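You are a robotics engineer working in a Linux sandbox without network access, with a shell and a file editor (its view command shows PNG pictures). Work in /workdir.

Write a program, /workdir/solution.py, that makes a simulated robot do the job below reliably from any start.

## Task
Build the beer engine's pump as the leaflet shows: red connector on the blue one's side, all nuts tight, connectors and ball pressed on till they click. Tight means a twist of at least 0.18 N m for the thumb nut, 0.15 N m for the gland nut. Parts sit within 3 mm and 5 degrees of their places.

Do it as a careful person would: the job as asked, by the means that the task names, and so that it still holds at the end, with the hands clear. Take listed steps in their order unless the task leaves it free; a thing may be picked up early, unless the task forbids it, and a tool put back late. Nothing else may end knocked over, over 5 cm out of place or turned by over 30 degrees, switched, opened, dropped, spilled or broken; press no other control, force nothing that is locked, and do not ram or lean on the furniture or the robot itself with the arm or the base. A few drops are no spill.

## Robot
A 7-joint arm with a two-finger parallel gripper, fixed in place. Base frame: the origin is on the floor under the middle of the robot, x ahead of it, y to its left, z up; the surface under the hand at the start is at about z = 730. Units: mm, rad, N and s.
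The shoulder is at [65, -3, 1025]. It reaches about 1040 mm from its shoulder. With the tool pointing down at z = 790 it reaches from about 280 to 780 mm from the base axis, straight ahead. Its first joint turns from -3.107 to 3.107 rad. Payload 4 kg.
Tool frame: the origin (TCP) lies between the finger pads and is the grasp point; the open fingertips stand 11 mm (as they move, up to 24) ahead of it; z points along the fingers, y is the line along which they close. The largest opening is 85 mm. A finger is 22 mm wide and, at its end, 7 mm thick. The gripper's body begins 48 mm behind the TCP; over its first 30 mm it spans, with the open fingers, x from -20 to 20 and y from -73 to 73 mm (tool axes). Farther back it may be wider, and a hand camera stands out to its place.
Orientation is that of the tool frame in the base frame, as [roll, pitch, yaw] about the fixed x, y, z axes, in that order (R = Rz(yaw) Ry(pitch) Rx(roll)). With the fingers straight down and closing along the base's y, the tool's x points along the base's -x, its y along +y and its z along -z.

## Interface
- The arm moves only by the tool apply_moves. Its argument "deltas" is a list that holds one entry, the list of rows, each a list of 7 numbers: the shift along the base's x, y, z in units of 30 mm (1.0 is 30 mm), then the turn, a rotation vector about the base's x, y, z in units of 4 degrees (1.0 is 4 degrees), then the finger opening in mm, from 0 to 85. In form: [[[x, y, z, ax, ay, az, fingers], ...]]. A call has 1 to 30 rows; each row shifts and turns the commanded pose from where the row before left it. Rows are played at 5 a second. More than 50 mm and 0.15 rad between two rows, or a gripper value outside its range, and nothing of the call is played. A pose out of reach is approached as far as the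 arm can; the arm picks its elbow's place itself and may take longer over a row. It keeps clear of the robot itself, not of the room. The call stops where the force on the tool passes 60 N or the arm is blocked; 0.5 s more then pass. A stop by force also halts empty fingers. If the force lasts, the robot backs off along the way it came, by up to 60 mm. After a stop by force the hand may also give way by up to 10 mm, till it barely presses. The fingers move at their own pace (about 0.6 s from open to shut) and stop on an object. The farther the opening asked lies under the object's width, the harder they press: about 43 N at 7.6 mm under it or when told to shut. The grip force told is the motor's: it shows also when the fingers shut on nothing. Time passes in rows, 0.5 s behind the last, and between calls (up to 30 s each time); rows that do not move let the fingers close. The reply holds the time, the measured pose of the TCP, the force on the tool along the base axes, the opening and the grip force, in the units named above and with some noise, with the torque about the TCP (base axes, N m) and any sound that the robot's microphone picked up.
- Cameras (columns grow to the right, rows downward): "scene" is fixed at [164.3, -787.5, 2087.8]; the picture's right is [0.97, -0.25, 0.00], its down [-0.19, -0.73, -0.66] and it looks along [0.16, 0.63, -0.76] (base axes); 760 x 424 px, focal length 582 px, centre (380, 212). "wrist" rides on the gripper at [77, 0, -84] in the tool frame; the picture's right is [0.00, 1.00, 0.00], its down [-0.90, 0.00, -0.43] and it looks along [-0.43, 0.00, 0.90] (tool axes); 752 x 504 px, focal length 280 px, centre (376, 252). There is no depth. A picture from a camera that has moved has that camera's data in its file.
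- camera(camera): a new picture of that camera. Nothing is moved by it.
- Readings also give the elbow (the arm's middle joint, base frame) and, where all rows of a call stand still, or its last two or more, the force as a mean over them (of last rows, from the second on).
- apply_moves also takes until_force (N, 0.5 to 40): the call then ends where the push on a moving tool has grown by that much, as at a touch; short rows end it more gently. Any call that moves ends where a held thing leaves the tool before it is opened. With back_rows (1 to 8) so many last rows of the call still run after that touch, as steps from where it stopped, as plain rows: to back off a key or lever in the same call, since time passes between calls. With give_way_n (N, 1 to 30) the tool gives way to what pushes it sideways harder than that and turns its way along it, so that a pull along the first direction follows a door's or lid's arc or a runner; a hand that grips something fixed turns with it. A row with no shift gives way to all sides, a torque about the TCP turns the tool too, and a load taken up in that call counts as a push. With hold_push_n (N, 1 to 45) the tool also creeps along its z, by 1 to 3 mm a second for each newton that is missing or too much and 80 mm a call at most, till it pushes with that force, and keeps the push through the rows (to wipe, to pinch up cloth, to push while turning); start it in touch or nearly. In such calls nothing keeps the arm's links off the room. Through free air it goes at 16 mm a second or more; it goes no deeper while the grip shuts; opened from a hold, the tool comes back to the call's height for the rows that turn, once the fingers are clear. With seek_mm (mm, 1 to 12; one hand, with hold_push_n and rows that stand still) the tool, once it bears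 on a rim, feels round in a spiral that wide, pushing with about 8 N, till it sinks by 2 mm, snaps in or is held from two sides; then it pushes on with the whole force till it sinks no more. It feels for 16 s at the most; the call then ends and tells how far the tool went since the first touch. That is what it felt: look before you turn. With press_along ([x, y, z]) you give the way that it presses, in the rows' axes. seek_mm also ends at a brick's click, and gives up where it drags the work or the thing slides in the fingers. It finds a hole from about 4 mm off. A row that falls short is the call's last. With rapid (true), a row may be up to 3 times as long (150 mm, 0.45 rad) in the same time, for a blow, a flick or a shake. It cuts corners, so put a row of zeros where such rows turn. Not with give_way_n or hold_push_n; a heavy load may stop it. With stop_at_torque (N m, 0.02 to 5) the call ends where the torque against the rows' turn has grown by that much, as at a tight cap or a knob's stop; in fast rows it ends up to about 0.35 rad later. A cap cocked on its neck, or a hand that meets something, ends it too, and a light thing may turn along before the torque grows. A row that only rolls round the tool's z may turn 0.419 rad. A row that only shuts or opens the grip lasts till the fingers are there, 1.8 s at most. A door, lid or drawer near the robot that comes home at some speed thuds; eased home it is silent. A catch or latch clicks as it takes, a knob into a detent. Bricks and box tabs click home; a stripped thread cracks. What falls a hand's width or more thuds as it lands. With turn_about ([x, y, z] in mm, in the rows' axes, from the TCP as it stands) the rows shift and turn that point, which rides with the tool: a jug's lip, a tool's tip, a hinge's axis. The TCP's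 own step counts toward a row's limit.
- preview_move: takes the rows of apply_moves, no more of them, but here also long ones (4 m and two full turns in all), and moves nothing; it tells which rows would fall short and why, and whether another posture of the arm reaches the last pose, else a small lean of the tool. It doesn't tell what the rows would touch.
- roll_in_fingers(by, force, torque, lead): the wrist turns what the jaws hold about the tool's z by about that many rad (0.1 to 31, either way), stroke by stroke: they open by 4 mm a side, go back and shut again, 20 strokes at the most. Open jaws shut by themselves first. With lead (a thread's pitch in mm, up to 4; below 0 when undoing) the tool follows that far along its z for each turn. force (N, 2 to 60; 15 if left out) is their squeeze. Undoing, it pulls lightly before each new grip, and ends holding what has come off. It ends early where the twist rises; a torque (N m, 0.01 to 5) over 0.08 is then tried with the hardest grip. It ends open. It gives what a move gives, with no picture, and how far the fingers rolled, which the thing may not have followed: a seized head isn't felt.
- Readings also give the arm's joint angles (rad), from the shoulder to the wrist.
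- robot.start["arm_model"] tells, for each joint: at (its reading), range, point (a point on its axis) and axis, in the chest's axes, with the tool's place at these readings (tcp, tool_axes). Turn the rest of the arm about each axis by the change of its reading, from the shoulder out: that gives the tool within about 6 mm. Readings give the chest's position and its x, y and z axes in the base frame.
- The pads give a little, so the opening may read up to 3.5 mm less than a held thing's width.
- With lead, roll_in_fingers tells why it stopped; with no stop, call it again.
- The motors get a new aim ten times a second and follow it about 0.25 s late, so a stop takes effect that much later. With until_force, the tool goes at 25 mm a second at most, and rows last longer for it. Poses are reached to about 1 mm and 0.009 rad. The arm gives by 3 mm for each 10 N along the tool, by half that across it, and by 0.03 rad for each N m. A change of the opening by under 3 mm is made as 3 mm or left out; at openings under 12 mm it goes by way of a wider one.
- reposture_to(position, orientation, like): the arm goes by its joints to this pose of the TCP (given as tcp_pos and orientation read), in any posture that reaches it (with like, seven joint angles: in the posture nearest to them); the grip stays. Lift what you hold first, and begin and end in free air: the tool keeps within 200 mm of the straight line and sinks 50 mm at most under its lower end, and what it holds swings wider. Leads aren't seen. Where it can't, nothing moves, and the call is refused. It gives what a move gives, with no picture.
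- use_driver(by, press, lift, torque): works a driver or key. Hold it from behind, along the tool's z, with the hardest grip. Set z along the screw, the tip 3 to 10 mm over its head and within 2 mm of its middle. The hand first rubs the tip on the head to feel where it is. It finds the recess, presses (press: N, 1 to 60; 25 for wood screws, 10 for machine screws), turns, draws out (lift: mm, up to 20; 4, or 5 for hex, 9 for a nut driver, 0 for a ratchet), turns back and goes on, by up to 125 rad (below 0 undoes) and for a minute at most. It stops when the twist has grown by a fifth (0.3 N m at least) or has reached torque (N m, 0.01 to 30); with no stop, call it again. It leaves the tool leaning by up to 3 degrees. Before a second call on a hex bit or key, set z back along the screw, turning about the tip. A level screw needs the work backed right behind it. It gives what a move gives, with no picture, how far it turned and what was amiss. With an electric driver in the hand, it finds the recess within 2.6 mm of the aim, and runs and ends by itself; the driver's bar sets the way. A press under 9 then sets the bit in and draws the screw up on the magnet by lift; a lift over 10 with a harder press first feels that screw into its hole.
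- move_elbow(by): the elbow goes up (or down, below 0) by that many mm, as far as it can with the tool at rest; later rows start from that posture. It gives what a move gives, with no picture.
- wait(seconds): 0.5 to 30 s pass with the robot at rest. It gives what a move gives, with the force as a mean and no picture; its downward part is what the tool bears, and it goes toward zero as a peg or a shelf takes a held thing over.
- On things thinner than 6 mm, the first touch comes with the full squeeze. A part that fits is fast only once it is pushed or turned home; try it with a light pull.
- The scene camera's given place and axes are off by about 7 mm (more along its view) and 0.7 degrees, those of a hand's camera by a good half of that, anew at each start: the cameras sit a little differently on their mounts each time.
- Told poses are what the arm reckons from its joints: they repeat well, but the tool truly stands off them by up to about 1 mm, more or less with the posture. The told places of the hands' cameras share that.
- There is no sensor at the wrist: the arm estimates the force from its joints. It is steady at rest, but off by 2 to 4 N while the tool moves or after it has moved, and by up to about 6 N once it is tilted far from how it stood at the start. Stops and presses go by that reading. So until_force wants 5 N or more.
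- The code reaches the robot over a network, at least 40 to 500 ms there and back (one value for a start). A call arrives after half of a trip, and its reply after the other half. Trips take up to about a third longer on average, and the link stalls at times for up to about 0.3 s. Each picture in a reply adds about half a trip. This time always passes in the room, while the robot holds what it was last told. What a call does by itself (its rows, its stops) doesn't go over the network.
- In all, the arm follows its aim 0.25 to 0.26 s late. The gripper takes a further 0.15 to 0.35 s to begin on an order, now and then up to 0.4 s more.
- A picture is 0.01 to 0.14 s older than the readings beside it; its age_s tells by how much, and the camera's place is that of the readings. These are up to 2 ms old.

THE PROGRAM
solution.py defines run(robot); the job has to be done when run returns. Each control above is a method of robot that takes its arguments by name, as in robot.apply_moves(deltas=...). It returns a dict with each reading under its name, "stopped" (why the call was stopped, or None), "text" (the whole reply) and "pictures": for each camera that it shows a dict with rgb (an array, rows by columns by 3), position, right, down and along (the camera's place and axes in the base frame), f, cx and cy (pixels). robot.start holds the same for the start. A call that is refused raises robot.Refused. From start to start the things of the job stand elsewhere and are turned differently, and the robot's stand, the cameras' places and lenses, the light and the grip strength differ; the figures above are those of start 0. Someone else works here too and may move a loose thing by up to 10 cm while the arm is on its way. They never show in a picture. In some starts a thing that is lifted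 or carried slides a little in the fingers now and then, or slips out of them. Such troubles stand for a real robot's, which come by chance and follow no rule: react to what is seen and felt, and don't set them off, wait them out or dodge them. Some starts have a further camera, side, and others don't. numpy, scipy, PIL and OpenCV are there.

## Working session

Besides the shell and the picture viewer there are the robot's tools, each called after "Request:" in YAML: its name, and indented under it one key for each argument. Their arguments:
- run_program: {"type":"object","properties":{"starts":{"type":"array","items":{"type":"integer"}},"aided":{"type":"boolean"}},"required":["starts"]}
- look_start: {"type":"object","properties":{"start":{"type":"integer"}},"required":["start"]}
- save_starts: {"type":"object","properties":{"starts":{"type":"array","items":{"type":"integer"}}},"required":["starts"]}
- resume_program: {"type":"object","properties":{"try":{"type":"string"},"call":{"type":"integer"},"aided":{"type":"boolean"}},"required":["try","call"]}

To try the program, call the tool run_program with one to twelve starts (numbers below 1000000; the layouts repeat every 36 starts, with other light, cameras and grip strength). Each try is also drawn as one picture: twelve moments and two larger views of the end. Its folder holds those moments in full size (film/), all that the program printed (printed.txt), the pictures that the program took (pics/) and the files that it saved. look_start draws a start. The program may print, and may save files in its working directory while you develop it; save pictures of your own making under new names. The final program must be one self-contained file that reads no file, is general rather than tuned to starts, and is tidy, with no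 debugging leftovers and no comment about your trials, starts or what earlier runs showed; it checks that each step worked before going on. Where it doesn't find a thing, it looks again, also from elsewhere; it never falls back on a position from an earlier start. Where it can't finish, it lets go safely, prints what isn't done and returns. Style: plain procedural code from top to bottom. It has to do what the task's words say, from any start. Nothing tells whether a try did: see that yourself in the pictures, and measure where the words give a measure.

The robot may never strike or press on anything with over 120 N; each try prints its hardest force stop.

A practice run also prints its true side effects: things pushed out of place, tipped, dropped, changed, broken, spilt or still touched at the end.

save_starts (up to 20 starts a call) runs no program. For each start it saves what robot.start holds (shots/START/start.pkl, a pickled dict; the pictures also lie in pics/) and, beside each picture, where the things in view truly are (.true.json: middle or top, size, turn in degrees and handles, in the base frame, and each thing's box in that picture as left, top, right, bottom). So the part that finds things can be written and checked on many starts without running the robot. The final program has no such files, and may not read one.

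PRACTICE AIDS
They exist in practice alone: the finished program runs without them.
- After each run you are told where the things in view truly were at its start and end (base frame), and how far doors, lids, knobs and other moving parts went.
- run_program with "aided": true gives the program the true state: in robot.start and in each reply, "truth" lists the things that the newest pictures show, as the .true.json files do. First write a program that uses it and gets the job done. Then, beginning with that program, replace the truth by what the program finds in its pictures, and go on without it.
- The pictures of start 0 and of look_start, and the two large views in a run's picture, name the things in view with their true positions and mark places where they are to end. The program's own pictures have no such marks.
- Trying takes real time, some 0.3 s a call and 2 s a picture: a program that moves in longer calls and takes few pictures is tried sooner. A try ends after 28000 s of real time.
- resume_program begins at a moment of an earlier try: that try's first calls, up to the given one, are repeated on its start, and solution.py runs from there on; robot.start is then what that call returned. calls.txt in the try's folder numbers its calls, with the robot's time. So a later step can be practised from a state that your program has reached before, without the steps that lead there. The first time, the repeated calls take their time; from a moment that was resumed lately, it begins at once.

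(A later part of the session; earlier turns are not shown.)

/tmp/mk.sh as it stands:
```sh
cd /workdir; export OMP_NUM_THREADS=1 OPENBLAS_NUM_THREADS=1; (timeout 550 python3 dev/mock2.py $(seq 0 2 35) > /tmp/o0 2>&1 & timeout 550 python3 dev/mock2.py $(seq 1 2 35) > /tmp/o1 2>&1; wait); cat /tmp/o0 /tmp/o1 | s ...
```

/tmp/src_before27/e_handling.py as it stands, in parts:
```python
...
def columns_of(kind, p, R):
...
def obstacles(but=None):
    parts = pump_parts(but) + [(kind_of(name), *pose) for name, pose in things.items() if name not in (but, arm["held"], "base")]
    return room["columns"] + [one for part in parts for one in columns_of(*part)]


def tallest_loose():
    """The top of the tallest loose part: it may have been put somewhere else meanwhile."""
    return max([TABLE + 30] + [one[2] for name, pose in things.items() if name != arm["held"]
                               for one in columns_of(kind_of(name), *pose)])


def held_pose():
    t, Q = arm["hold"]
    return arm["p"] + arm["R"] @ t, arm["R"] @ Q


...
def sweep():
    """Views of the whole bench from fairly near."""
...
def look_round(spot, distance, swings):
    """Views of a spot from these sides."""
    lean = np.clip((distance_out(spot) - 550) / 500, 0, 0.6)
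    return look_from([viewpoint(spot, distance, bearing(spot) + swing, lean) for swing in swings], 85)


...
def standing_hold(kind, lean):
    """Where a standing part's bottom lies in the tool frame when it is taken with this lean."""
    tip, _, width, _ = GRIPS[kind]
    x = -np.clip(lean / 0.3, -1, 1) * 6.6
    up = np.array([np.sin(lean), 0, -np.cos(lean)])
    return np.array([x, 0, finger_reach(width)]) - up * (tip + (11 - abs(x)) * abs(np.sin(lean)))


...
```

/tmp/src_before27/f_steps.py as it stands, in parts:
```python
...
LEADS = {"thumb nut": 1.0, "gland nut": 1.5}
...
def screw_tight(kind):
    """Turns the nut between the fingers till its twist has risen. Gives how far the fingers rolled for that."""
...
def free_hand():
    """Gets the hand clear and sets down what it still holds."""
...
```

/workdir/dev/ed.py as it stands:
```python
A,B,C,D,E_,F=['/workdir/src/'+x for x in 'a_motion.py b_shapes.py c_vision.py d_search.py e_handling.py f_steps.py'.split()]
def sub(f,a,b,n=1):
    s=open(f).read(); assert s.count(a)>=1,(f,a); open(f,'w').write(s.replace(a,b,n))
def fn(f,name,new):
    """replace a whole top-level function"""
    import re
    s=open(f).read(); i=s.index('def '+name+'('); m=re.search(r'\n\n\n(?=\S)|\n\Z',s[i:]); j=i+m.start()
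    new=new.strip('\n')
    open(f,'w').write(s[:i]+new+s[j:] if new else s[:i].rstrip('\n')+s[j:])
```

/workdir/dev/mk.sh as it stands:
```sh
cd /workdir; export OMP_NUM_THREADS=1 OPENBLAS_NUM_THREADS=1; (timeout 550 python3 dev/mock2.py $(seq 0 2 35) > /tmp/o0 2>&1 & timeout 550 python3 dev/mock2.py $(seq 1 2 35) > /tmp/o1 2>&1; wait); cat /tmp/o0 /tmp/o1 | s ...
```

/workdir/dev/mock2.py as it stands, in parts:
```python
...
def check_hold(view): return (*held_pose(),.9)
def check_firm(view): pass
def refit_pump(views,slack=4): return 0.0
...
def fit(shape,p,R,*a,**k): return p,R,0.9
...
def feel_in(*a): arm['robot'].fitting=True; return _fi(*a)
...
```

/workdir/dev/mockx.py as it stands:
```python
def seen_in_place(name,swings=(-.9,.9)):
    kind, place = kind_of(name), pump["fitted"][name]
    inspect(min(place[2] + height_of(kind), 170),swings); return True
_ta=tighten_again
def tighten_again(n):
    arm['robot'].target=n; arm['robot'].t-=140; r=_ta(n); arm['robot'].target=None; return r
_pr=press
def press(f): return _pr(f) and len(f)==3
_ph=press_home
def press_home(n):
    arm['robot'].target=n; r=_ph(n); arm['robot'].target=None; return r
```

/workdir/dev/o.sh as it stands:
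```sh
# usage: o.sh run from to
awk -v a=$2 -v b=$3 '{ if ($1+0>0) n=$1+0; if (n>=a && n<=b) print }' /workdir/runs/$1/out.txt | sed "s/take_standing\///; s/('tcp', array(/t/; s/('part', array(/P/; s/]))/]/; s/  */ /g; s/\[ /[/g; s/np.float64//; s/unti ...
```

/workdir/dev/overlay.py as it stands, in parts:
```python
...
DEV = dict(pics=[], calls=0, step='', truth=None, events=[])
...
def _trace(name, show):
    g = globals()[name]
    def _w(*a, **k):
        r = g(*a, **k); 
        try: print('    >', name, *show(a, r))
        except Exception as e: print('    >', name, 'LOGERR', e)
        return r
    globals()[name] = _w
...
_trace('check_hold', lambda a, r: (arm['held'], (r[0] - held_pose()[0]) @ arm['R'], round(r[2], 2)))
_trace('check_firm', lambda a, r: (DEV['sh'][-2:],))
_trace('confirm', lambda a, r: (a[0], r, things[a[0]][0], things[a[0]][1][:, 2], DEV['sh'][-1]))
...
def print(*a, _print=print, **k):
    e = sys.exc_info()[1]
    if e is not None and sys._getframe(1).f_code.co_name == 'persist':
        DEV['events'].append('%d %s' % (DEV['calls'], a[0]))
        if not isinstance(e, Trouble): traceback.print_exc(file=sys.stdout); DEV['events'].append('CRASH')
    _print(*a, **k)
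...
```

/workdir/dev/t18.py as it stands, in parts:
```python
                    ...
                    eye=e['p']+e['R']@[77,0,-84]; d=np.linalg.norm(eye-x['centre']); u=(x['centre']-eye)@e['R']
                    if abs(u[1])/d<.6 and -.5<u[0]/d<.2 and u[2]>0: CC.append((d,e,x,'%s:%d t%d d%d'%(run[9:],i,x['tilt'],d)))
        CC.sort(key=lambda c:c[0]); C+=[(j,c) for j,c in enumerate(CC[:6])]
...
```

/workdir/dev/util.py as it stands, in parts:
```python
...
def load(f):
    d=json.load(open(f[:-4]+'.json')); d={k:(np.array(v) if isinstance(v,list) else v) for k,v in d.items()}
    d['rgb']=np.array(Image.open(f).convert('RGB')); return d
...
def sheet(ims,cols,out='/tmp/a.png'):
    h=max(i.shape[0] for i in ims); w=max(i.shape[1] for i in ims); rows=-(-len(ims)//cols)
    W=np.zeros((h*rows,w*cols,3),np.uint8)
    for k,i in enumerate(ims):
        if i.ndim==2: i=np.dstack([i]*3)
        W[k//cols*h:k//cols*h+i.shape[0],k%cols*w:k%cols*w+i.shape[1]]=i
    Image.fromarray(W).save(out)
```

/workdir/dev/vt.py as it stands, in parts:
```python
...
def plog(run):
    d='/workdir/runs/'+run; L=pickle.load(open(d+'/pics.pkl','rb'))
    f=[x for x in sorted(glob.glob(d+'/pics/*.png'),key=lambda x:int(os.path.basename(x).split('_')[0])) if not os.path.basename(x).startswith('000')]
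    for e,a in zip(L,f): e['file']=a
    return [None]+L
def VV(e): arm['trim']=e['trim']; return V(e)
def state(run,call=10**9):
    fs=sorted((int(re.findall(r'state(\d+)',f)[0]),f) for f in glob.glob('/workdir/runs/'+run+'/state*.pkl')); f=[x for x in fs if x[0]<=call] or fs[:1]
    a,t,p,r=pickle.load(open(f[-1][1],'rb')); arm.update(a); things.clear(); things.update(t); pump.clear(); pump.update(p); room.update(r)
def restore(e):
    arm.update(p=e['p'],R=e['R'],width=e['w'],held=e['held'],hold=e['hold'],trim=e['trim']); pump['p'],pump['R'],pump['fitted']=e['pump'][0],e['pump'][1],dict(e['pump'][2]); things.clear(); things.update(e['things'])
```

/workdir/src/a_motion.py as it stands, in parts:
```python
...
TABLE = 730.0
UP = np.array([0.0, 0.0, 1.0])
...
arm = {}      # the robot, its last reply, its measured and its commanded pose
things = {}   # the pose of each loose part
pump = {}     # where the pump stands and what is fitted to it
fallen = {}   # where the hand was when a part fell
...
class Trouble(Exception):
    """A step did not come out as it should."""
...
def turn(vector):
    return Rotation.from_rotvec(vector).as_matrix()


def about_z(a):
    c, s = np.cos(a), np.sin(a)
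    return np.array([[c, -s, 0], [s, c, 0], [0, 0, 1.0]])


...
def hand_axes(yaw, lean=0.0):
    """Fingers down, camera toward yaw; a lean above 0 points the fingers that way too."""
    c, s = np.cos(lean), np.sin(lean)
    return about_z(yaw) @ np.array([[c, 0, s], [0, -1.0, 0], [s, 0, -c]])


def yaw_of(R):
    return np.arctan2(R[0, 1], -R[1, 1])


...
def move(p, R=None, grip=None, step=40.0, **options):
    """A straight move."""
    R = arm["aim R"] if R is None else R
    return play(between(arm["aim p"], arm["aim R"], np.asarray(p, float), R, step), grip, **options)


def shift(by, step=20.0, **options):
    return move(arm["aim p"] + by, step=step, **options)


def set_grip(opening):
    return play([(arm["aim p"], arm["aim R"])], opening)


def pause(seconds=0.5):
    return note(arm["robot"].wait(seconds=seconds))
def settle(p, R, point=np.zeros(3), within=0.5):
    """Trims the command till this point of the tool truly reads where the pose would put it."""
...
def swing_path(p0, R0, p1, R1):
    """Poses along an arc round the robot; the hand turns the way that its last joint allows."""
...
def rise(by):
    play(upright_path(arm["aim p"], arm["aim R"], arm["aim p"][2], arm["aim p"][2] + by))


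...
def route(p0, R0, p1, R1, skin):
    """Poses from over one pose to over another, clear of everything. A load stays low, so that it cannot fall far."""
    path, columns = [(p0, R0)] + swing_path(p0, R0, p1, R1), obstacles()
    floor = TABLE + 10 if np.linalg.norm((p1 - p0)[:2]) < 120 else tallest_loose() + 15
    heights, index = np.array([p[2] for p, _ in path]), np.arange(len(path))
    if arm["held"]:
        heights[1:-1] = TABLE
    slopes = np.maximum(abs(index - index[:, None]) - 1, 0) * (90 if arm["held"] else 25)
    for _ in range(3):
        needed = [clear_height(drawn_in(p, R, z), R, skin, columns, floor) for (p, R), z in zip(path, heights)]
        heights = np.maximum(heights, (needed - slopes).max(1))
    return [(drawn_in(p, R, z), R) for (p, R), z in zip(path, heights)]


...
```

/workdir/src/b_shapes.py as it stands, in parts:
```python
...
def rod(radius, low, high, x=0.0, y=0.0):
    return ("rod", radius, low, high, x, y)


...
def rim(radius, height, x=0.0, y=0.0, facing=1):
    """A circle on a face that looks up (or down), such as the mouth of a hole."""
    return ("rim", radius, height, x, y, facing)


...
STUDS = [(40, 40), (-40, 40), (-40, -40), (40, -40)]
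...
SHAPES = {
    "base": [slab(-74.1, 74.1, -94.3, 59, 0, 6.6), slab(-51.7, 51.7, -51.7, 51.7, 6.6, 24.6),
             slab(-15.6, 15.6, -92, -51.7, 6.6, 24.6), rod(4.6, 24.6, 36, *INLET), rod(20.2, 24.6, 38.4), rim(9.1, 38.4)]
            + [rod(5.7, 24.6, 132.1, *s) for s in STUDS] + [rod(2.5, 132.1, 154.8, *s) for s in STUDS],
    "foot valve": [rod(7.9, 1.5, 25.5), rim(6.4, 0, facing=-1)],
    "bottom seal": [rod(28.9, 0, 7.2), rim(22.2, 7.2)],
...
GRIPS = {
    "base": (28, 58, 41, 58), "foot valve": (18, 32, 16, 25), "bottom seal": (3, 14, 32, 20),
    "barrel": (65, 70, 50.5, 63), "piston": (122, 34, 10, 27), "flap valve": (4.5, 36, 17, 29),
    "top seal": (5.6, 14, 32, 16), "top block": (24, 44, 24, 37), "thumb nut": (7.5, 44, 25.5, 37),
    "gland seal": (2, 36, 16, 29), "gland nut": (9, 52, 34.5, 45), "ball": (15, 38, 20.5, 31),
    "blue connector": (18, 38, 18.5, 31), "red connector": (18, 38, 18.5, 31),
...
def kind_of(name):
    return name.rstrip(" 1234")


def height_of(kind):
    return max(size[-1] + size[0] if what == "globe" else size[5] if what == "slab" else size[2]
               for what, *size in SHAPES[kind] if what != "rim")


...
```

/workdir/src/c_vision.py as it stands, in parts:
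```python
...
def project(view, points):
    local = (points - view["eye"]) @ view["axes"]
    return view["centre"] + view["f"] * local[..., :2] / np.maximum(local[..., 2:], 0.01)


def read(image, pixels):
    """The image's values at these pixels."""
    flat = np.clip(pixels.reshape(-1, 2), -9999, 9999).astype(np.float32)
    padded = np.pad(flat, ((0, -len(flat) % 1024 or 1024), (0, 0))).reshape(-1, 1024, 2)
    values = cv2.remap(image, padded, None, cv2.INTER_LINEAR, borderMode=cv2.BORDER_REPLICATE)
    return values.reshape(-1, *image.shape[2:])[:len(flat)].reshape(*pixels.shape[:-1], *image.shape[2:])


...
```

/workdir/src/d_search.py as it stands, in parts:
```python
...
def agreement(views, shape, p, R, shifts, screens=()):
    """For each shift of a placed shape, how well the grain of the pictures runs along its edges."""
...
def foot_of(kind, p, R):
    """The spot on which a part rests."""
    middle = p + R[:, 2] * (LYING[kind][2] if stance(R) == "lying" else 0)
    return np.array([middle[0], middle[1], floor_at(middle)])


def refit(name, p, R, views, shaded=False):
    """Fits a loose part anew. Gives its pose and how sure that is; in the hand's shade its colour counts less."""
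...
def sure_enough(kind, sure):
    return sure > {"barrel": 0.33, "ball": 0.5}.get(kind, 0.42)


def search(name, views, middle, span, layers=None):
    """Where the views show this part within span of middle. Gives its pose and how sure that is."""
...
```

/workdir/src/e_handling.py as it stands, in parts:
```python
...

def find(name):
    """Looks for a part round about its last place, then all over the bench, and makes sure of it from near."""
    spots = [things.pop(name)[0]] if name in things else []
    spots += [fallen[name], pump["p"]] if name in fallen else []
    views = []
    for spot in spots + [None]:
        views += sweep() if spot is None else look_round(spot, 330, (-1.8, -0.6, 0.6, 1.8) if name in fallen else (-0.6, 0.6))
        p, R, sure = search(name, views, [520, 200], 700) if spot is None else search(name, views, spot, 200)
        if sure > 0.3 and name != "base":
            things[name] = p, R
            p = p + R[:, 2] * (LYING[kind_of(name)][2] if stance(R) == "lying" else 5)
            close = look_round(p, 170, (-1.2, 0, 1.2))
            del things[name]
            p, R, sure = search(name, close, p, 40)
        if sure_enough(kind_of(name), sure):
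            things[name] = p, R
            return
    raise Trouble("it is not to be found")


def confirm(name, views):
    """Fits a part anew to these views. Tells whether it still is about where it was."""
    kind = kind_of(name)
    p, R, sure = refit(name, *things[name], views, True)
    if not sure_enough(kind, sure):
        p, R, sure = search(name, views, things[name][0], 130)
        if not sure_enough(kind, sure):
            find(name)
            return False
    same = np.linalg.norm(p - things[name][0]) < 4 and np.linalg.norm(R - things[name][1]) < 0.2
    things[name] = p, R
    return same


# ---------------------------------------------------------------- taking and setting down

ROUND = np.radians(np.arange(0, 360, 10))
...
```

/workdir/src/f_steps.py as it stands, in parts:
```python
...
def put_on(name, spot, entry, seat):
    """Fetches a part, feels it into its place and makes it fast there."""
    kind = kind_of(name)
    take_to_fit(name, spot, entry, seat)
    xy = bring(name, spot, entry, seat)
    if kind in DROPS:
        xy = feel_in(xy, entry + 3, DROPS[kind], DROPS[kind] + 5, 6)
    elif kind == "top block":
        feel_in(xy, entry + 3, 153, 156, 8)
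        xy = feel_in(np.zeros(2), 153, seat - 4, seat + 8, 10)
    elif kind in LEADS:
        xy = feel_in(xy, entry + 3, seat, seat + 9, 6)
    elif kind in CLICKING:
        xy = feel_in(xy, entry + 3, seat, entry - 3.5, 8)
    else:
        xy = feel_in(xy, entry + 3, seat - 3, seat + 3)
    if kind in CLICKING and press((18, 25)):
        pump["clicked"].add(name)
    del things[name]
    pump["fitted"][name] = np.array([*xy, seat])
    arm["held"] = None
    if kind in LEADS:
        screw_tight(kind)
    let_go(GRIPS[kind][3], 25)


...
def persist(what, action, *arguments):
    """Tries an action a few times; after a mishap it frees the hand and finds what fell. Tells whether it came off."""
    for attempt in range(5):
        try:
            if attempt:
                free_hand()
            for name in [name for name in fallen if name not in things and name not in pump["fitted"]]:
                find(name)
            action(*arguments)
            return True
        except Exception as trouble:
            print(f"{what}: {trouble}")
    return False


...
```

```bash
cd /workdir/dev; for s in 0 30; do bash o.sh 025_start$s 0 2000 170 | awk '/== piston/{f=1} f' | grep -E "==|> (search|check)|Trouble|heard|set_grip" | sed 's/ F \[[^]]*\]//; s/ q \[[^]]*\]//'| cut -c1-120 | head -36; done; cat ../runs/025_start30/printed.txt | cut -c1-700
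```

```text
== piston
 378 670s take/set_grip t[326.2, 430.8, 876.4] w 10.1 43.0 
 > check_hold piston [0.26 0.08 0. ] 0.85
 > search piston [456.59 282.41 754.6 ] [0. 0. 1.] 0.51
 > search piston [433.18 238.96 760.49] [0.76 0.64 -0.13] 0.46
 410 729s stand_up/take_anyhow/take/set_grip t[538.4, 190. , 761.4] w 25.9 43.2 
 > check_hold thumb nut 3 [0.28 0.02 0. ] 0.87
 418 744s stand_up/take_anyhow/set_down/let_go/set_grip t[354.5, 474.9, 761.4] w 44.5 0.0 
 430 759s stand_up/take_anyhow/take/set_grip t[322.4, 200.4, 756.1] w 32.8 0.1 
 > check_hold bottom seal [-0.14 -0.4 -0. ] 0.75
 438 775s stand_up/take_anyhow/set_down/let_go/set_grip t[699.9, -160.8, 756.2] w 14.0 0.1 
 448 789s stand_up/take_anyhow/take/set_grip t[374.4, 118.3, 761.3] w 25.9 42.7 
 > check_hold thumb nut 4 [0. -0.19 -0. ] 0.83
 456 803s stand_up/take_anyhow/set_down/let_go/set_grip t[274.9, 405.7, 760.3] w 43.6 0.1 
 468 821s stand_up/take_anyhow/take/set_grip t[471.3, 68.5, 755.5] w 18.7 42.3 
 > check_hold blue connector [-0.32 -0.26 0. ] 0.67
 475 832s stand_up/take_anyhow/set_down/let_go/set_grip t[540.3, 23. , 754.4] w 36.4 0.0 
 > search ball [589.07 97.16 737.61] [0.24 0.96 0.12] 0.54
 > search ball [597.37 122.79 737.61] [-0.3 -0.95 0.12] 0.63
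 491 850s stand_up/take_anyhow/take/set_grip t[592.3, 107.4, 754.7] w 33.7 42.7 
 > check_hold ball [0.42 0.44 -0. ] 0.59
 499 863s stand_up/take_anyhow/set_down/let_go/set_grip t[714.6, 77.9, 753.7] w 51.1 0.1 
 raise Trouble("the hand cannot get at it")
<run_path>.Trouble: the hand cannot get at it
== barrel
 511 882s take/set_grip t[240.8, 554.4, 815.5] w 50.8 42.6 
 > check_hold barrel [-0.14 -0.17 -0. ] 0.64
 516 889s t[180.7, 526.4, 966. ] w 70.4 0.1 heard: thud
 > search barrel [388.06 518.14 754.96] [-0.99 -0.16 0. ] 0.39
 > search barrel [294.67 509.47 754.96] [1. 0.05 0. ] 0.35
 540 934s stand_up/take_anyhow/take/set_grip t[274.9, 406.2, 760.9] w 25.9 42.5 
 > check_hold thumb nut 4 [-0.05 -0.22 -0. ] 0.9
 548 948s stand_up/take_anyhow/set_down/let_go/set_grip t[523.3, 122.9, 760.1] w 43.6 0.1 
 560 966s stand_up/take_anyhow/take/set_grip t[452.8, 525.2, 761.5] w 25.2 42.5 
 > check_hold thumb nut 1 [-0.05 -0.23 -0. ] 0.93
 568 982s stand_up/take_anyhow/set_down/let_go/set_grip t[423.3, 113.5, 764.8] w 43.9 0.1 
== piston
 346 529s take/set_grip t[18.4, 654.4, 876.2] w 9.9 28.6 
 > check_hold piston [-0.24 -0.3 -0. ] 0.87
 351 538s t[149.5, 494.9, 1024.8] w 34.1 0.1 heard: thud
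 > search piston [233.02 496.96 753.89] [-0.56 0.82 -0.13] 0.52
 > search piston [230.62 497.02 753.89] [-0.52 0.84 -0.13] 0.37
 > search piston [338.34 498.03 760.49] [0.2 -0.97 -0.13] 0.3
 > search piston [333.87 496.92 760.49] [0.21 -0.97 -0.13] 0.33
 > search piston [355.03 508.63 760.49] [0.28 -0.95 -0.13] 0.28
 raise Trouble("it is not to be found")
<run_path>.Trouble: it is not to be found
== barrel
 412 637s take/set_grip t[226.2, 706.3, 817.7] w 50.4 28.9 
 > check_hold barrel [0.28 -0.47 0.06] 0.65
 417 644s t[149.5, 495.5, 968. ] w 70.5 0.1 heard: thud
 > search barrel [281.68 441.69 730. ] [0. 0. 1.] 0.44
 > search barrel [216.36 508.33 754.96] [0.68 -0.73 0. ] 0.24
 > search barrel [282.59 440.06 730. ] [0. 0. 1.] 0.39
 > search barrel [274.26 425.44 754.96] [-0.5 0.86 0. ] 0.26
 > search barrel [282.86 440.2 730. ] [0. 0. 1.] 0.4
 > search barrel [259.4 399.72 754.96] [-0.24 0.97 0. ] 0.24
 raise Trouble("it is not to be found")
<run_path>.Trouble: it is not to be found
0 fitted; drop foot valve@62 heard: thud; foot va 90/l z8>180/s z13 100; drop flap valve@150 stopped in row 1: the held thing left the tool; the commande; flap va 0/s z6>0/s z6 44; drop top seal@198 heard: thud; top sea it does not show on the fingers; drop thumb nut 1@251 heard: thud | stopped in row 15: the held thing left the too; thumb n it slipped out of the fingers; drop gland seal@267 heard: thud; drop gland seal@268 heard: thud; gland s it is not to be found; drop gland nut@322 heard: thud; gland 
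```

```bash
cd /workdir; cat > /tmp/e27c.py <<'E'
exec(open('/workdir/dev/ed.py').read())
sub(A,'''    path, columns = [(p0, R0)] + swing_path(p0, R0, p1, R1), obstacles()
    floor = TABLE + 10 if np.linalg.norm((p1 - p0)[:2]) < 120 else tallest_loose() + 15
''','''    path, columns, floor = [(p0, R0)] + swing_path(p0, R0, p1, R1), obstacles(), TABLE + 10
    if np.linalg.norm((p1 - p0)[:2]) > 120:
        columns, floor = columns + stray_columns(), TABLE + 45
''')
fn(E_,'tallest_loose','''
def stray_columns():
    """Columns that cover wherever a loose part may have been put meanwhile."""
    return [[*one[:3], one[3] + 100, *one[4:]] for name, pose in things.items() if name != arm["held"]
            for one in columns_of(kind_of(name), *pose)]
''')
sub(D,'{"barrel": 0.33, "ball": 0.5}','{"barrel": 0.36, "ball": 0.5}')
fn(E_,'find','''
def find(name):
    """Looks for a part round about its last place, then all over the bench, and makes sure of it from near."""
    kind = kind_of(name)
    spots = [things.pop(name)[0]] if name in things else []
    spots += [fallen[name], pump["p"]] if name in fallen else []
    for spot in spots + [None]:
        views = sweep() if spot is None else look_round(spot, 330, (-1.8, -0.6, 0.6, 1.8) if name in fallen else (-0.6, 0.6))
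        p, R, sure = search(name, views, [520, 200], 700) if spot is None else search(name, views, spot, 220)
        if sure > 0.3 and name != "base":
            things[name] = p, R
            views = look_round(foot_of(kind, p, R), 170 + height_of(kind) / 2, (-1.2, 0, 1.2))
            del things[name]
            p, R, sure = max(refit(name, p, R, views), search(name, views, p, 170), key=lambda one: one[2])
        if sure_enough(kind, sure):
            things[name] = p, R
            return
    fallen.setdefault(name, spots[0] if spots else pump["p"])
    raise Trouble("it is not to be found")
''')
fn(E_,'confirm','''
def confirm(name, views):
    """Fits a part anew to these views. Tells whether it still is about where it was."""
    kind = kind_of(name)
    p, R, sure = refit(name, *things[name], views, True)
    if not sure_enough(kind, sure):
        elsewhere = search(name, views, things[name][0], 170)
        if sure_enough(kind, elsewhere[2] - 0.05) and elsewhere[2] > sure + 0.2:
            p, R, sure = elsewhere
        if sure < 0.33:
            find(name)
            return False
    same = np.linalg.norm(p - things[name][0]) < 4 and np.linalg.norm(R - things[name][1]) < 0.2
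    things[name] = p, R
    return same
''')
fn(E_,'check_firm','''
def follow_slide(view):
    """Measures the hold anew where the part has slid or turned a little in the fingers. More than that is trouble."""
    kind, firm = kind_of(arm["held"]), check_hold(view)
    shape, (p, R), square = SHAPES[kind], held_pose(), kind == "top block"
    near = max((fit(shape, firm[0] - UP * down, about_z(spin) @ R, [view], [0.7, 0.7, 2, 0.02, 0.02, 0.05 * square], (), (3, 2, 1.2, 1))
                for down in (0, 3, 6) for spin in ((0, -0.08, 0.08) if square else (0,))), key=lambda one: one[2])
    shifts = np.array([[x, 0, z] for x in range(-10, 11) for z in range(-10, 11)]) @ arm["R"].T
    pads = arm["p"] + arm["R"][:, 2] * 18
    tipped = [(pads + T @ (p - pads), T @ R) for T in (turn(arm["R"][:, 1] * a) for a in np.arange(-0.32, 0.33, 0.08))]
    scores = np.array([agreement([view], shape, q, Q, shifts) for q, Q in tipped])
    i, j = np.unravel_index(scores.argmax(), scores.shape)
    far = fit(shape, tipped[i][0] + shifts[j], tipped[i][1], [view], [2, 2, 2, 0.04, 0.04, 0.05 * square], (), (3, 2, 1.2, 1))
    q, Q, _ = far if far[2] > near[2] + 0.2 else near
    if np.linalg.norm(q - p) > 9 or Q[:, 2] @ R[:, 2] < np.cos(0.08):
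        raise Trouble("it has slid in the fingers")
    if np.linalg.norm((q - p) * [1, 1, 0.7]) > 1.3 or np.linalg.norm(Q - R) > 0.025:
        arm["hold"] = (q - arm["p"]) @ arm["R"], arm["R"].T @ Q
''')
sub(F,'check_firm','follow_slide',99)
sub(E_,'''            set_grip(opening)
            rise(40)
            continue
        arm["held"]''','''            set_grip(opening)
            rise(40)
            find(name)
            continue
        arm["held"]''')
sub(F,'''    else:
        xy = feel_in(xy, entry + 3, seat - 3, seat + 3)
''','''    else:
        xy = feel_in(xy, entry + 3, seat - 3, seat + (3.3 if kind == "barrel" else 8))
''')
sub(F,'''    if kind in LEADS:
        screw_tight(kind)
    let_go''','''    if kind in LEADS:
        sunk = arm["hold"][0][2] - standing_hold(kind, 0)[2]
        if sunk > 2:
            set_grip(GRIPS[kind][3])
            shift(-UP * sunk)
        screw_tight(kind)
    let_go''')
sub(F,'''            if attempt:
                free_hand()
            for name in [name for name in fallen if name not in things and name not in pump["fitted"]]:
                find(name)
''','''            if attempt:
                free_hand()
                for name in [name for name in fallen if name not in things and name not in pump["fitted"]]:
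                    find(name)
''')
sub(F,'for attempt in range(5):','for attempt in range(6):')
sub('/workdir/dev/overlay.py',"_trace('check_firm', lambda a, r: (DEV['sh'][-2:],))","""_fs = follow_slide
def follow_slide(v):
    h = arm['hold']; _fs(v)
    if arm['hold'] is not h: print('    > followed', arm['hold'][0] - h[0], np.degrees(Rotation.from_matrix(arm['hold'][1] @ h[1].T).as_rotvec()))""")
sub('/workdir/dev/mock2.py','def check_firm','def follow_slide')
E
python3 /tmp/e27c.py; cd dev; cat > t28.py <<'E'
"""follow_slide on all logged pictures"""
from vt import *
import collections
C=collections.Counter(); N=collections.Counter()
for d in sorted(glob.glob('/workdir/runs/02[16]_*/pics.pkl'))[int(sys.argv[1])::2]:
    run=d.split('/')[-2]; L=plog(run); state(run); cnt=collections.Counter()
    for i,e in enumerate(L):
        if not e or 'file' not in e or not e['held'] or not re.search('(bring|feel_in)/look$',e['tag']): continue
        cnt[e['held']]+=1
        if cnt[e['held']]>4: continue
        restore(e); arm['held width']=0; arm['reply']={'grip_force':9}; h=arm['hold']; k=kind_of(e['held']); N[k]+=1
        try: follow_slide(VV(e))
        except Trouble as t: print(run[9:],i,k,e['tag'][-10:],t); continue
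        if arm['hold'] is not h: print(run[9:],i,k,e['tag'][-10:-5],(arm['hold'][0]-h[0]).round(1),np.degrees(Rotation.from_matrix(arm['hold'][1]@h[1].T).as_rotvec()).round(1))
print(dict(N))
E
export OMP_NUM_THREADS=1; (python3 t28.py 0 > /tmp/o0 2>&1 & python3 t28.py 1 > /tmp/o1 2>&1; wait); cat /tmp/o0 /tmp/o1 | sort -k3,4
```

```text
{'foot valve': 21, 'bottom seal': 20, 'barrel': 18, 'piston': 9, 'flap valve': 15, 'top seal': 16, 'top block': 15, 'thumb nut': 27, 'gland seal': 11, 'gland nut': 6, 'blue connector': 6, 'red connector': 10, 'ball': 6}
{'foot valve': 22, 'bottom seal': 22, 'barrel': 20, 'piston': 13, 'flap valve': 22, 'top seal': 20, 'top block': 21, 'thumb nut': 35, 'gland seal': 7, 'gland nut': 6, 'blue connector': 6, 'red connector': 9, 'ball': 4}
184 43 barrel bring [-0.4 -0.6 -1.7] [ 0.2 -0.6 -0. ]
185 43 barrel bring [-0.9  0.2  1.3] [ 0.3  0.1 -0. ]
144 117 blue connector bring [ 0.5 -0.6  0. ] [-0.   1.2  0. ]
147 129 blue connector bring [ 1.7 -0.5  0.7] [ 0.3  0.4 -0.1]
147 32 bottom seal bring [-0.8  0.3  1.8] [ 0.  -0.5  0. ]
147 33 bottom seal bring [-1.   0.2  1.9] [ 0.3 -0.6 -0. ]
152 31 bottom seal bring [-0.9 -0.   2.2] [-0.2 -0.2  0. ]
152 32 bottom seal bring [-0.9  0.5  2.1] [-0.1 -0.2  0. ]
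184 36 bottom seal bring [-1.   0.6  1.1] [-0.  -0.4 -0. ]
184 37 bottom seal bring [-1.   0.5  1.2] [ 0.1 -0.2 -0. ]
192 31 bottom seal bring [-0.1 -0.5 -0.6] [-0.1 -1.   0. ]
194 28 bottom seal bring [-0.9  0.1  1.4] [ 0.   0.1 -0. ]
194 29 bottom seal bring [-1.2 -0.4  1.4] [ 0.   0.2 -0. ]
207 31 bottom seal bring [-0.8 -0.3  1.5] [ 0.1 -0.5 -0. ]
152 51 flap valve bring [-0.8 -0.5  1.8] [-0.1  0.6  0. ]
152 54 flap valve el_in [ 1.2 -0.2  0.5] [-0.4 -0.3 -0. ]
147 25 foot valve bring [-1.1  0.7  0.9] [0.4 0.1 0. ]
187 167 gland nut bring [ 0.1  0.1 -1.4] [ 0.2 -1.6 -0. ]
145 99 gland seal bring [-1.3  0.1  0.9] [-0.1  0.3 -0. ]
194 100 gland seal bring [-0.6 -0.8  1.6] [-0.   0.2  0. ]
147 46 piston bring [-1.3  0.4  2.1] [ 0.  -0.4 -0. ]
157 45 piston bring [-0.2  0.3  2. ] [-0.1 -0.2 -0. ]
199 45 piston bring [-0.1 -0.3  5.2] [ 0.2 -0.1  0. ]
214 44 piston bring [-0.1  1.   1.5] [-0.1 -0.3 -0. ]
199 46 piston el_in [-0.6  0.   4.8] [ 0.1 -0.1  0. ]
199 47 piston el_in [-0.2  0.2  2.3] [ 0.  -0.4 -0. ]
199 48 piston el_in [-0.1 -0.   2.7] [ 0.1 -0.5 -0. ]
147 141 red connector bring [-0.6  0.8  1.5] [-0.1  0.4  0. ]
147 76 thumb nut bring [-0.8  0.8  1.5] [-0.1  0.9  0. ]
147 85 thumb nut bring [-0.2 -1.3  0.5] [-0.1  0.7 -0. ]
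147 98 thumb nut bring [-0.7 -1.3  1.3] [0.2 1.  0. ]
185 99 thumb nut bring [-0.3  0.   2.2] [-0.2  0.8 -0. ]
187 145 thumb nut bring [1.2 0.9 1.5] [-0.   0.8  0. ]
147 67 top block bring [1.5 0.6 0.5] [ 0.2  0.1 -0.1]
166 83 top block el_in [-1.1  0.9 -0. ] [-0.7 -2.7 -0.9]
166 84 top block el_in [-0.8  0.4 -0.3] [-0.7 -2.8 -0.4]
166 85 top block el_in [-0.3 -0.3  0. ] [-0.5 -1.5 -0.4]
184 73 top block bring [-0.6  0.7  0.2] [ 0.1 -0.4  3.8]
184 74 top block el_in [0.2 0.6 0.2] [0.8 1.2 4.1]
184 75 top block el_in [ 0.2 -0.2  0.2] [1.  1.1 4.3]
184 76 top block el_in [0.1 0.4 0.7] [1.  1.3 4.4]
185 71 top block bring [ 1.5  0.5 -0.3] [-0.4 -0.2 -0.1]
185 72 top block el_in [-0.1  0.7  0.2] [-0.5 -0.5 -3.4]
185 76 top block bring [ 0.5 -0.2  4.4] [-0.3 -0.  -4.4]
185 80 top block bring [ 0.8 -0.8 -1.4] [-0.2 -0.5 -0.1]
190 65 top block el_in [ 1.8  0.6 -0.8] [-1.4  2.  -0.2]
214 64 top block bring [ 0.5  0.5 -0.6] [ 0.  -0.3  3.7]
214 65 top block el_in [-0.   0.4 -0.2] [ 0.2 -0.3  3.7]
146 61 top seal bring/look it does not show on the fingers
147 58 top seal bring [-0.4  0.2  1.2] [ 0.2  1.  -0. ]
147 59 top seal bring [-0.4  0.   1.7] [ 0.3  1.1 -0. ]
150 56 top seal bring [-0.4  0.3  1.8] [0.3 1.2 0. ]
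187 58 top seal bring [-0.  -0.5 -0.6] [0.9 1.1 0. ]
187 59 top seal bring [-0.1 -0.6 -0.8] [0.8 1.1 0. ]
190 57 top seal bring [ 0.1  0.9 -1.5] [0.5 0.3 0. ]
192 60 top seal bring [ 0.5  0.2 -1. ] [0.5 0.9 0. ]
192 61 top seal bring [ 0.8 -0.2 -1.1] [0.6 1.  0. ]
194 55 top seal bring [ 0.1  0.2 -1. ] [-0.1  1.   0. ]
194 56 top seal bring [-0.8 -0.3  1.3] [-0.1  2.1  0. ]
```

```bash
cd /workdir; cat > /tmp/e27d.py <<'E'
exec(open('/workdir/dev/ed.py').read())
sub(E_,'''    if np.linalg.norm((q - p) * [1, 1, 0.7]) > 1.3 or np.linalg.norm(Q - R) > 0.025:
''','''    if np.linalg.norm(q - p) > 2.6 or square and np.linalg.norm(q - p) + 40 * np.linalg.norm(Q - R) > 1.6:
''')
sub(F,'''    del things[name]
    pump["fitted"][name] = np.array([*xy, seat])
    arm["held"] = None
    if kind in LEADS:
        sunk = arm["hold"][0][2] - standing_hold(kind, 0)[2]
        if sunk > 2:
            set_grip(GRIPS[kind][3])
            shift(-UP * sunk)
        screw_tight(kind)
''','''    del things[name]
    pump["fitted"][name] = np.array([*xy, seat])
    arm["held"] = None
    if kind in LEADS:
        if np.linalg.norm(arm["hold"][0] - standing_hold(kind, 0)) > 2.5:
            R = hand_axes(yaw_of(arm["R"]))
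            p = held_pose()[0] - R @ standing_hold(kind, 0)
            set_grip(GRIPS[kind][3])
            move(p, R)
            settle(p, R)
        screw_tight(kind)
''')
E
python3 /tmp/e27d.py; bash dev/mk.sh; grep -h fitted /tmp/o0 /tmp/o1 | sort -n | cut -c1-150 | head -40
```

```text
    blue [do_step, do_step, press_home, press_home, travel]   !gap -0.9 z 188.4
    blue [do_step, do_step, put_on, take_to_fit, take_standing, stand_up, take, take, travel]   !flip [ 0.97  0.53  0.    2.4   1.51  0.89 -2.87] [ 0.9   0.59  0.    2.4  -1.52 -0.88  0.2 ]
    ball [do_step, do_step, put_on, take_to_fit, take_standing, stand_up, set_down]   !gap 5.0 z -0.1
    blue [do_step, do_step, press_home, press_home, travel]   !gap -0.9 z 188.4
    ball [do_step, do_step, put_on, take_to_fit, take_standing, stand_up, set_down]   !gap 5.0 z -0.1
    blue [do_step, do_step, press_home, press_home, travel]   !gap -0.9 z 188.4
    blue [do_step, do_step, press_home, press_home, travel]   !gap -0.9 z 188.4
     [survey]   !flip [-0.27  0.4   0.    1.25 -0.    1.49 -2.99] [-0.24  0.38  0.    1.27 -0.    1.49  3.13]
    blue [do_step, do_step, put_on, feel_in, feel_in, lower]   !flip [-0.06  0.46  0.    2.37  1.29  0.03  1.76] [-0.06  0.47  0.    2.38 -1.43 -0.03 -1.81]
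     [survey]   !flip [-0.1   0.24  0.    1.3  -0.    1.59 -3.05] [-0.07  0.24  0.    1.32 -0.    1.59  3.08]
    blue [do_step, do_step, press_home, press_home, travel]   !gap -0.9 z 188.4
    ball [do_step, do_step, put_on, take_to_fit, take_standing, stand_up, set_down]   !gap 5.0 z -0.1
    blue [do_step, do_step, put_on, feel_in, feel_in, lower]   !flip [ 0.74  0.42  0.    2.42 -1.43  0.06 -1.52] [ 0.74  0.43  0.    2.42  1.53 -0.06  1.81]
    blue [do_step, do_step, press_home, press_home, travel]   !gap -0.9 z 188.4
    ball [do_step, do_step, put_on, take_to_fit, take_standing, stand_up, set_down]   !gap 5.0 z -0.1
    blue [do_step, do_step, press_home, press_home, travel]   !gap -0.9 z 188.4
    ball [do_step, do_step, put_on, take_to_fit, take_standing, stand_up, set_down]   !gap 5.0 z -0.1
    blue [do_step, do_step, press_home, press_home, travel]   !gap -0.9 z 188.4
     [survey]   !flip [-0.15  0.22  0.    1.3   0.    1.62 -2.99] [-0.12  0.22  0.    1.32  0.    1.61  3.14]
    red [do_step, do_step, put_on, take_to_fit, take_standing, stand_up, take, take, travel]   !flip [-1.31  0.55  0.    2.19 -1.49  0.86  2.61] [-1.26  0.64  0.    2.19  1.52 -0.84 -0.4 ]
36
0 robot 1455 s, pics 120, calls 384, cpu 9, fitted 16 extra: {'blue connector': 1, 'red connector': 2, 'gland seal': 1, 'ball': 1}
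1 robot 1447 s, pics 120, calls 385, cpu 9, fitted 16 extra: {'red connector': 1, 'blue connector': 1, 'thumb nut 2': 1, 'ball': 2}
2 robot 1524 s, pics 130, calls 430, cpu 14, fitted 16 extra: {'blue connector': 2, 'base': 0, 'thumb nut 4': 1, 'thumb nut 3': 1, 'barrel': 1, 'red c
3 robot 1488 s, pics 126, calls 409, cpu 11, fitted 16 extra: {'red connector': 1, 'thumb nut 1': 1, 'gland nut': 1, 'blue connector': 2, 'thumb nut 2
4 robot 1519 s, pics 130, calls 428, cpu 15, fitted 16 extra: {'blue connector': 2, 'base': 0, 'top block': 1, 'thumb nut 4': 1, 'thumb nut 3': 1, 're
5 robot 1487 s, pics 124, calls 399, cpu 13, fitted 16 extra: {'red connector': 1, 'piston': 1, 'blue connector': 1, 'thumb nut 4': 1, 'ball': 1, 'bas
6 robot 1482 s, pics 126, calls 414, cpu 9, fitted 16 extra: {'thumb nut 2': 1, 'blue connector': 2, 'thumb nut 4': 1, 'thumb nut 3': 1, 'red connecto
7 robot 1447 s, pics 120, calls 382, cpu 9, fitted 16 extra: {'red connector': 1, 'blue connector': 1, 'ball': 2, 'bottom seal': 1}
8 robot 1488 s, pics 126, calls 414, cpu 10, fitted 16 extra: {'blue connector': 2, 'top block': 1, 'red connector': 1, 'gland nut': 1, 'top seal': 1,
9 robot 1464 s, pics 123, calls 399, cpu 11, fitted 16 extra: {'red connector': 2, 'blue connector': 2, 'ball': 2}
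10 robot 1407 s, pics 114, calls 358, cpu 7, fitted 16 extra: {'blue connector': 1, 'red connector': 1, 'ball': 1}
11 robot 1497 s, pics 126, calls 413, cpu 11, fitted 16 extra: {'red connector': 2, 'gland nut': 1, 'blue connector': 1, 'barrel': 1, 'ball': 2}
12 robot 1504 s, pics 126, calls 419, cpu 9, fitted 16 extra: {'blue connector': 1, 'red connector': 2, 'bottom seal': 1, 'piston': 1, 'ball': 2}
13 robot 1490 s, pics 126, calls 415, cpu 10, fitted 16 extra: {'red connector': 2, 'thumb nut 1': 1, 'foot valve': 1, 'blue connector': 2, 'ball': 1}
14 robot 1472 s, pics 123, calls 402, cpu 10, fitted 16 extra: {'thumb nut 2': 1, 'blue connector': 1, 'red connector': 2, 'ball': 2}
15 robot 1486 s, pics 123, calls 400, cpu 9, fitted 16 extra: {'red connector': 2, 'top seal': 1, 'blue connector': 1, 'thumb nut 4': 1, 'ball': 1}
16 robot 1520 s, pics 129, calls 428, cpu 10, fitted 16 extra: {'blue connector': 1, 'top block': 1, 'thumb nut 3': 1, 'barrel': 1, 'red connector': 1
17 robot 1428 s, pics 117, calls 369, cpu 8, fitted 16 extra: {'red connector': 1, 'blue connector': 1, 'ball': 2}
18 robot 1473 s, pics 123, calls 403, cpu 9, fitted 16 extra: {'thumb nut 1': 1, 'blue connector': 2, 'red connector': 1, 'piston': 1, 'ball': 1}
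19 robot 1487 s, pics 126, calls 412, cpu 10, fitted 16 extra: {'red connector': 2, 'piston': 1, 'top seal': 1, 'gland nut': 1, 'blue connector': 1, '
20 robot 1441 s, pics 117, calls 372, cpu 8, fitted 16 extra: {'blue connector': 1, 'red connector': 1, 'ball': 2}
21 robot 1478 s, pics 123, calls 403, cpu 9, fitted 16 extra: {'red connector': 1, 'piston': 1, 'blue connector': 2, 'ball': 1, 'bottom seal': 1}
22 robot 1510 s, pics 129, calls 426, cpu 13, fitted 16 extra: {'blue connector': 1, 'thumb nut 4': 1, 'red connector': 2, 'foot valve': 1, 'flap valv
23 robot 1463 s, pics 120, calls 388, cpu 9, fitted 16 extra: {'red connector': 1, 'blue connector': 3, 'ball': 1}
24 robot 1461 s, pics 120, calls 385, cpu 12, fitted 16 extra: {'blue connector': 2, 'red connector': 1, 'ball': 2}
25 robot 1581 s, pics 139, calls 469, cpu 14, fitted 16 extra: {'red connector': 2, 'top seal': 1, 'blue connector': 2, 'top block': 1, 'thumb nut 4':
26 robot 1455 s, pics 120, calls 384, cpu 8, fitted 16 extra: {'blue connector': 1, 'red connector': 2, 'ball': 2}
27 robot 1438 s, pics 117, calls 370, cpu 9, fitted 16 extra: {'red connector': 1, 'blue connector': 1, 'barrel': 1, 'ball': 1}
28 robot 1429 s, pics 117, calls 372, cpu 8, fitted 16 extra: {'blue connector': 1, 'red connector': 1, 'top seal': 1, 'ball': 1}
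29 robot 1443 s, pics 120, calls 382, cpu 11, fitted 16 extra: {'red connector': 1, 'piston': 1, 'flap valve': 1, 'blue connector': 1, 'ball': 1}
30 robot 1530 s, pics 132, calls 441, cpu 11, fitted 16 extra: {'blue connector': 1, 'barrel': 1, 'red connector': 2, 'bottom seal': 1, 'foot valve': 
31 robot 1550 s, pics 135, calls 459, cpu 13, fitted 16 extra: {'red connector': 2, 'piston': 1, 'flap valve': 1, 'gland nut': 1, 'blue connector': 1,
32 robot 1443 s, pics 120, calls 389, cpu 9, fitted 16 extra: {'blue connector': 1, 'top block': 1, 'red connector': 2, 'ball': 1}
33 robot 1523 s, pics 129, calls 428, cpu 10, fitted 16 extra: {'red connector': 2, 'thumb nut 1': 1, 'gland nut': 1, 'blue connector': 2, 'ball': 2}
34 robot 1422 s, pics 114, calls 357, cpu 9, fitted 16 extra: {'blue connector': 1, 'red connector': 1, 'ball': 1}
35 robot 1455 s, pics 120, calls 387, cpu 11, fitted 16 extra: {'red connector': 1, 'flap valve': 1, 'blue connector': 2, 'ball': 1}
```

```bash
cd /workdir/dev; cat > t29.py <<'E'
from vt import *
ims=[]
for run in ('025_start0','025_start13','025_start30'):
    L=plog(run); state(run); got=collections=None; row=[]
    for i,e in enumerate(L):
        if not e or 'foot' not in e['tag'] or e['held']: continue
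        c=[x for x in e['truth'] or [] if x['name']=='foot valve']
        if not c: continue
        restore(e); v=VV(e); c=c[0]; d=np.linalg.norm(v['eye']-c['centre'])
        if d>200: continue
        u=project(v,np.array(c['centre'],float)); h=int(22*v['f']/d)
        im=cv2.getRectSubPix(load(e['file'])['rgb'],(2*h,2*h),tuple(map(float,u))); im=cv2.resize(im,(180,180),interpolation=cv2.INTER_CUBIC)
        cv2.putText(im,'%s:%d t%d d%d'%(run[9:],i,c['tilt'],d),(2,11),0,.4,(255,255,255)); row.append((c['tilt'],im))
    st=[r for r in row if r[0]<10][:2]; ly=[r for r in row if 80<r[0]<100]; last=row[-3:]
    ims+=[r[1] for r in st+ly[:1]+ly[-1:]+last]
sheet(ims,7)
E
python3 t29.py
```

```text
(no output)
```

View /tmp/a.png

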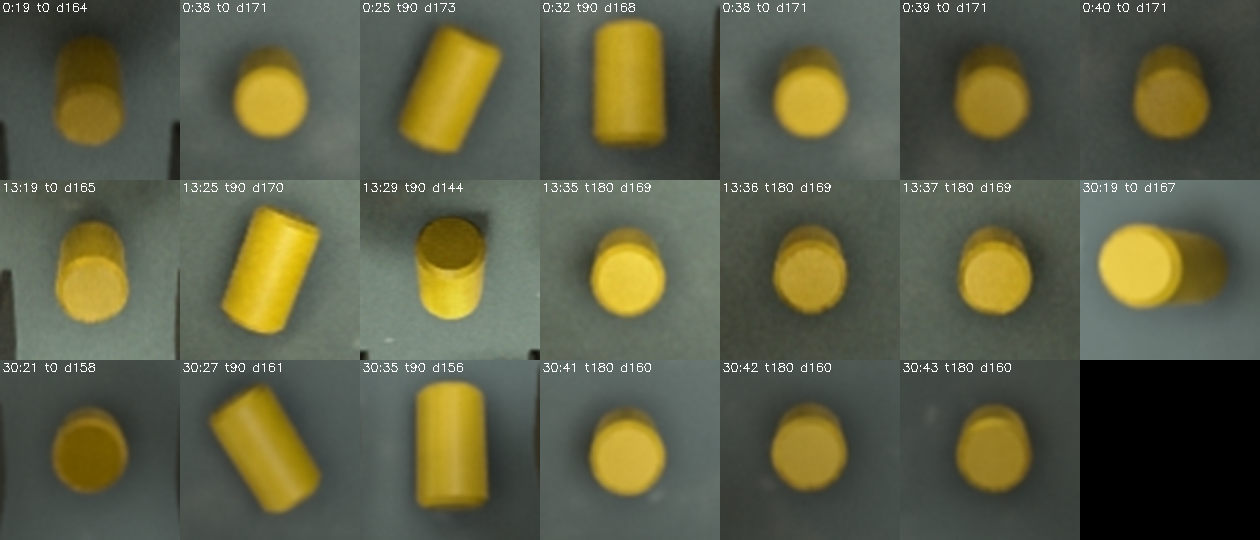

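```bash
cd /workdir/dev; cat > t30.py <<'E'
from vt import *
run='026_start184'; L=plog(run); state(run); restore(L[86]); views=[VV(L[i]) for i in (86,87,88)]
base=[SHAPES['top block'][0]]+[rim(3.7,7.7,*s,facing=-1) for s in STUDS]
best=max((fit(base,np.array([613,229,763.9]),about_z(a)@turn([0,np.pi,0]),views,[4,4,2,.06,.06,.1],reaches=(8,4,2,1.2,1)) for a in np.arange(0,1.57,.15)),key=lambda x:x[2])
print(best[0],best[1][:,2],best[2])
for r in np.arange(17,23,.5): print(r,round(fit([rod(r,0,7.7)],*best[:2],views,[.3,.3,.3,0,0,0],reaches=(1,1))[2],2),end='; ')
print()
for r in np.arange(4.5,9,.5): print(r,round(fit([rim(r,0,facing=-1)],*best[:2],views,[.3,.3,.3,0,0,0],reaches=(1,1))[2],2),end='; ')
E
python3 t30.py
```

```text
[612.24 228.32 762.99] [-0.  0. -1.] 0.9695483965762263
17.0 0.07; 17.5 0.28; 18.0 0.42; 18.5 0.72; 19.0 0.57; 19.5 0.29; 20.0 0.37; 20.5 0.34; 21.0 0.41; 21.5 0.31; 22.0 0.2; 22.5 0.18; 
4.5 0.15; 5.0 0.62; 5.5 0.98; 6.0 0.52; 6.5 0.1; 7.0 0.28; 7.5 0.75; 8.0 0.77; 8.5 0.35; 
```

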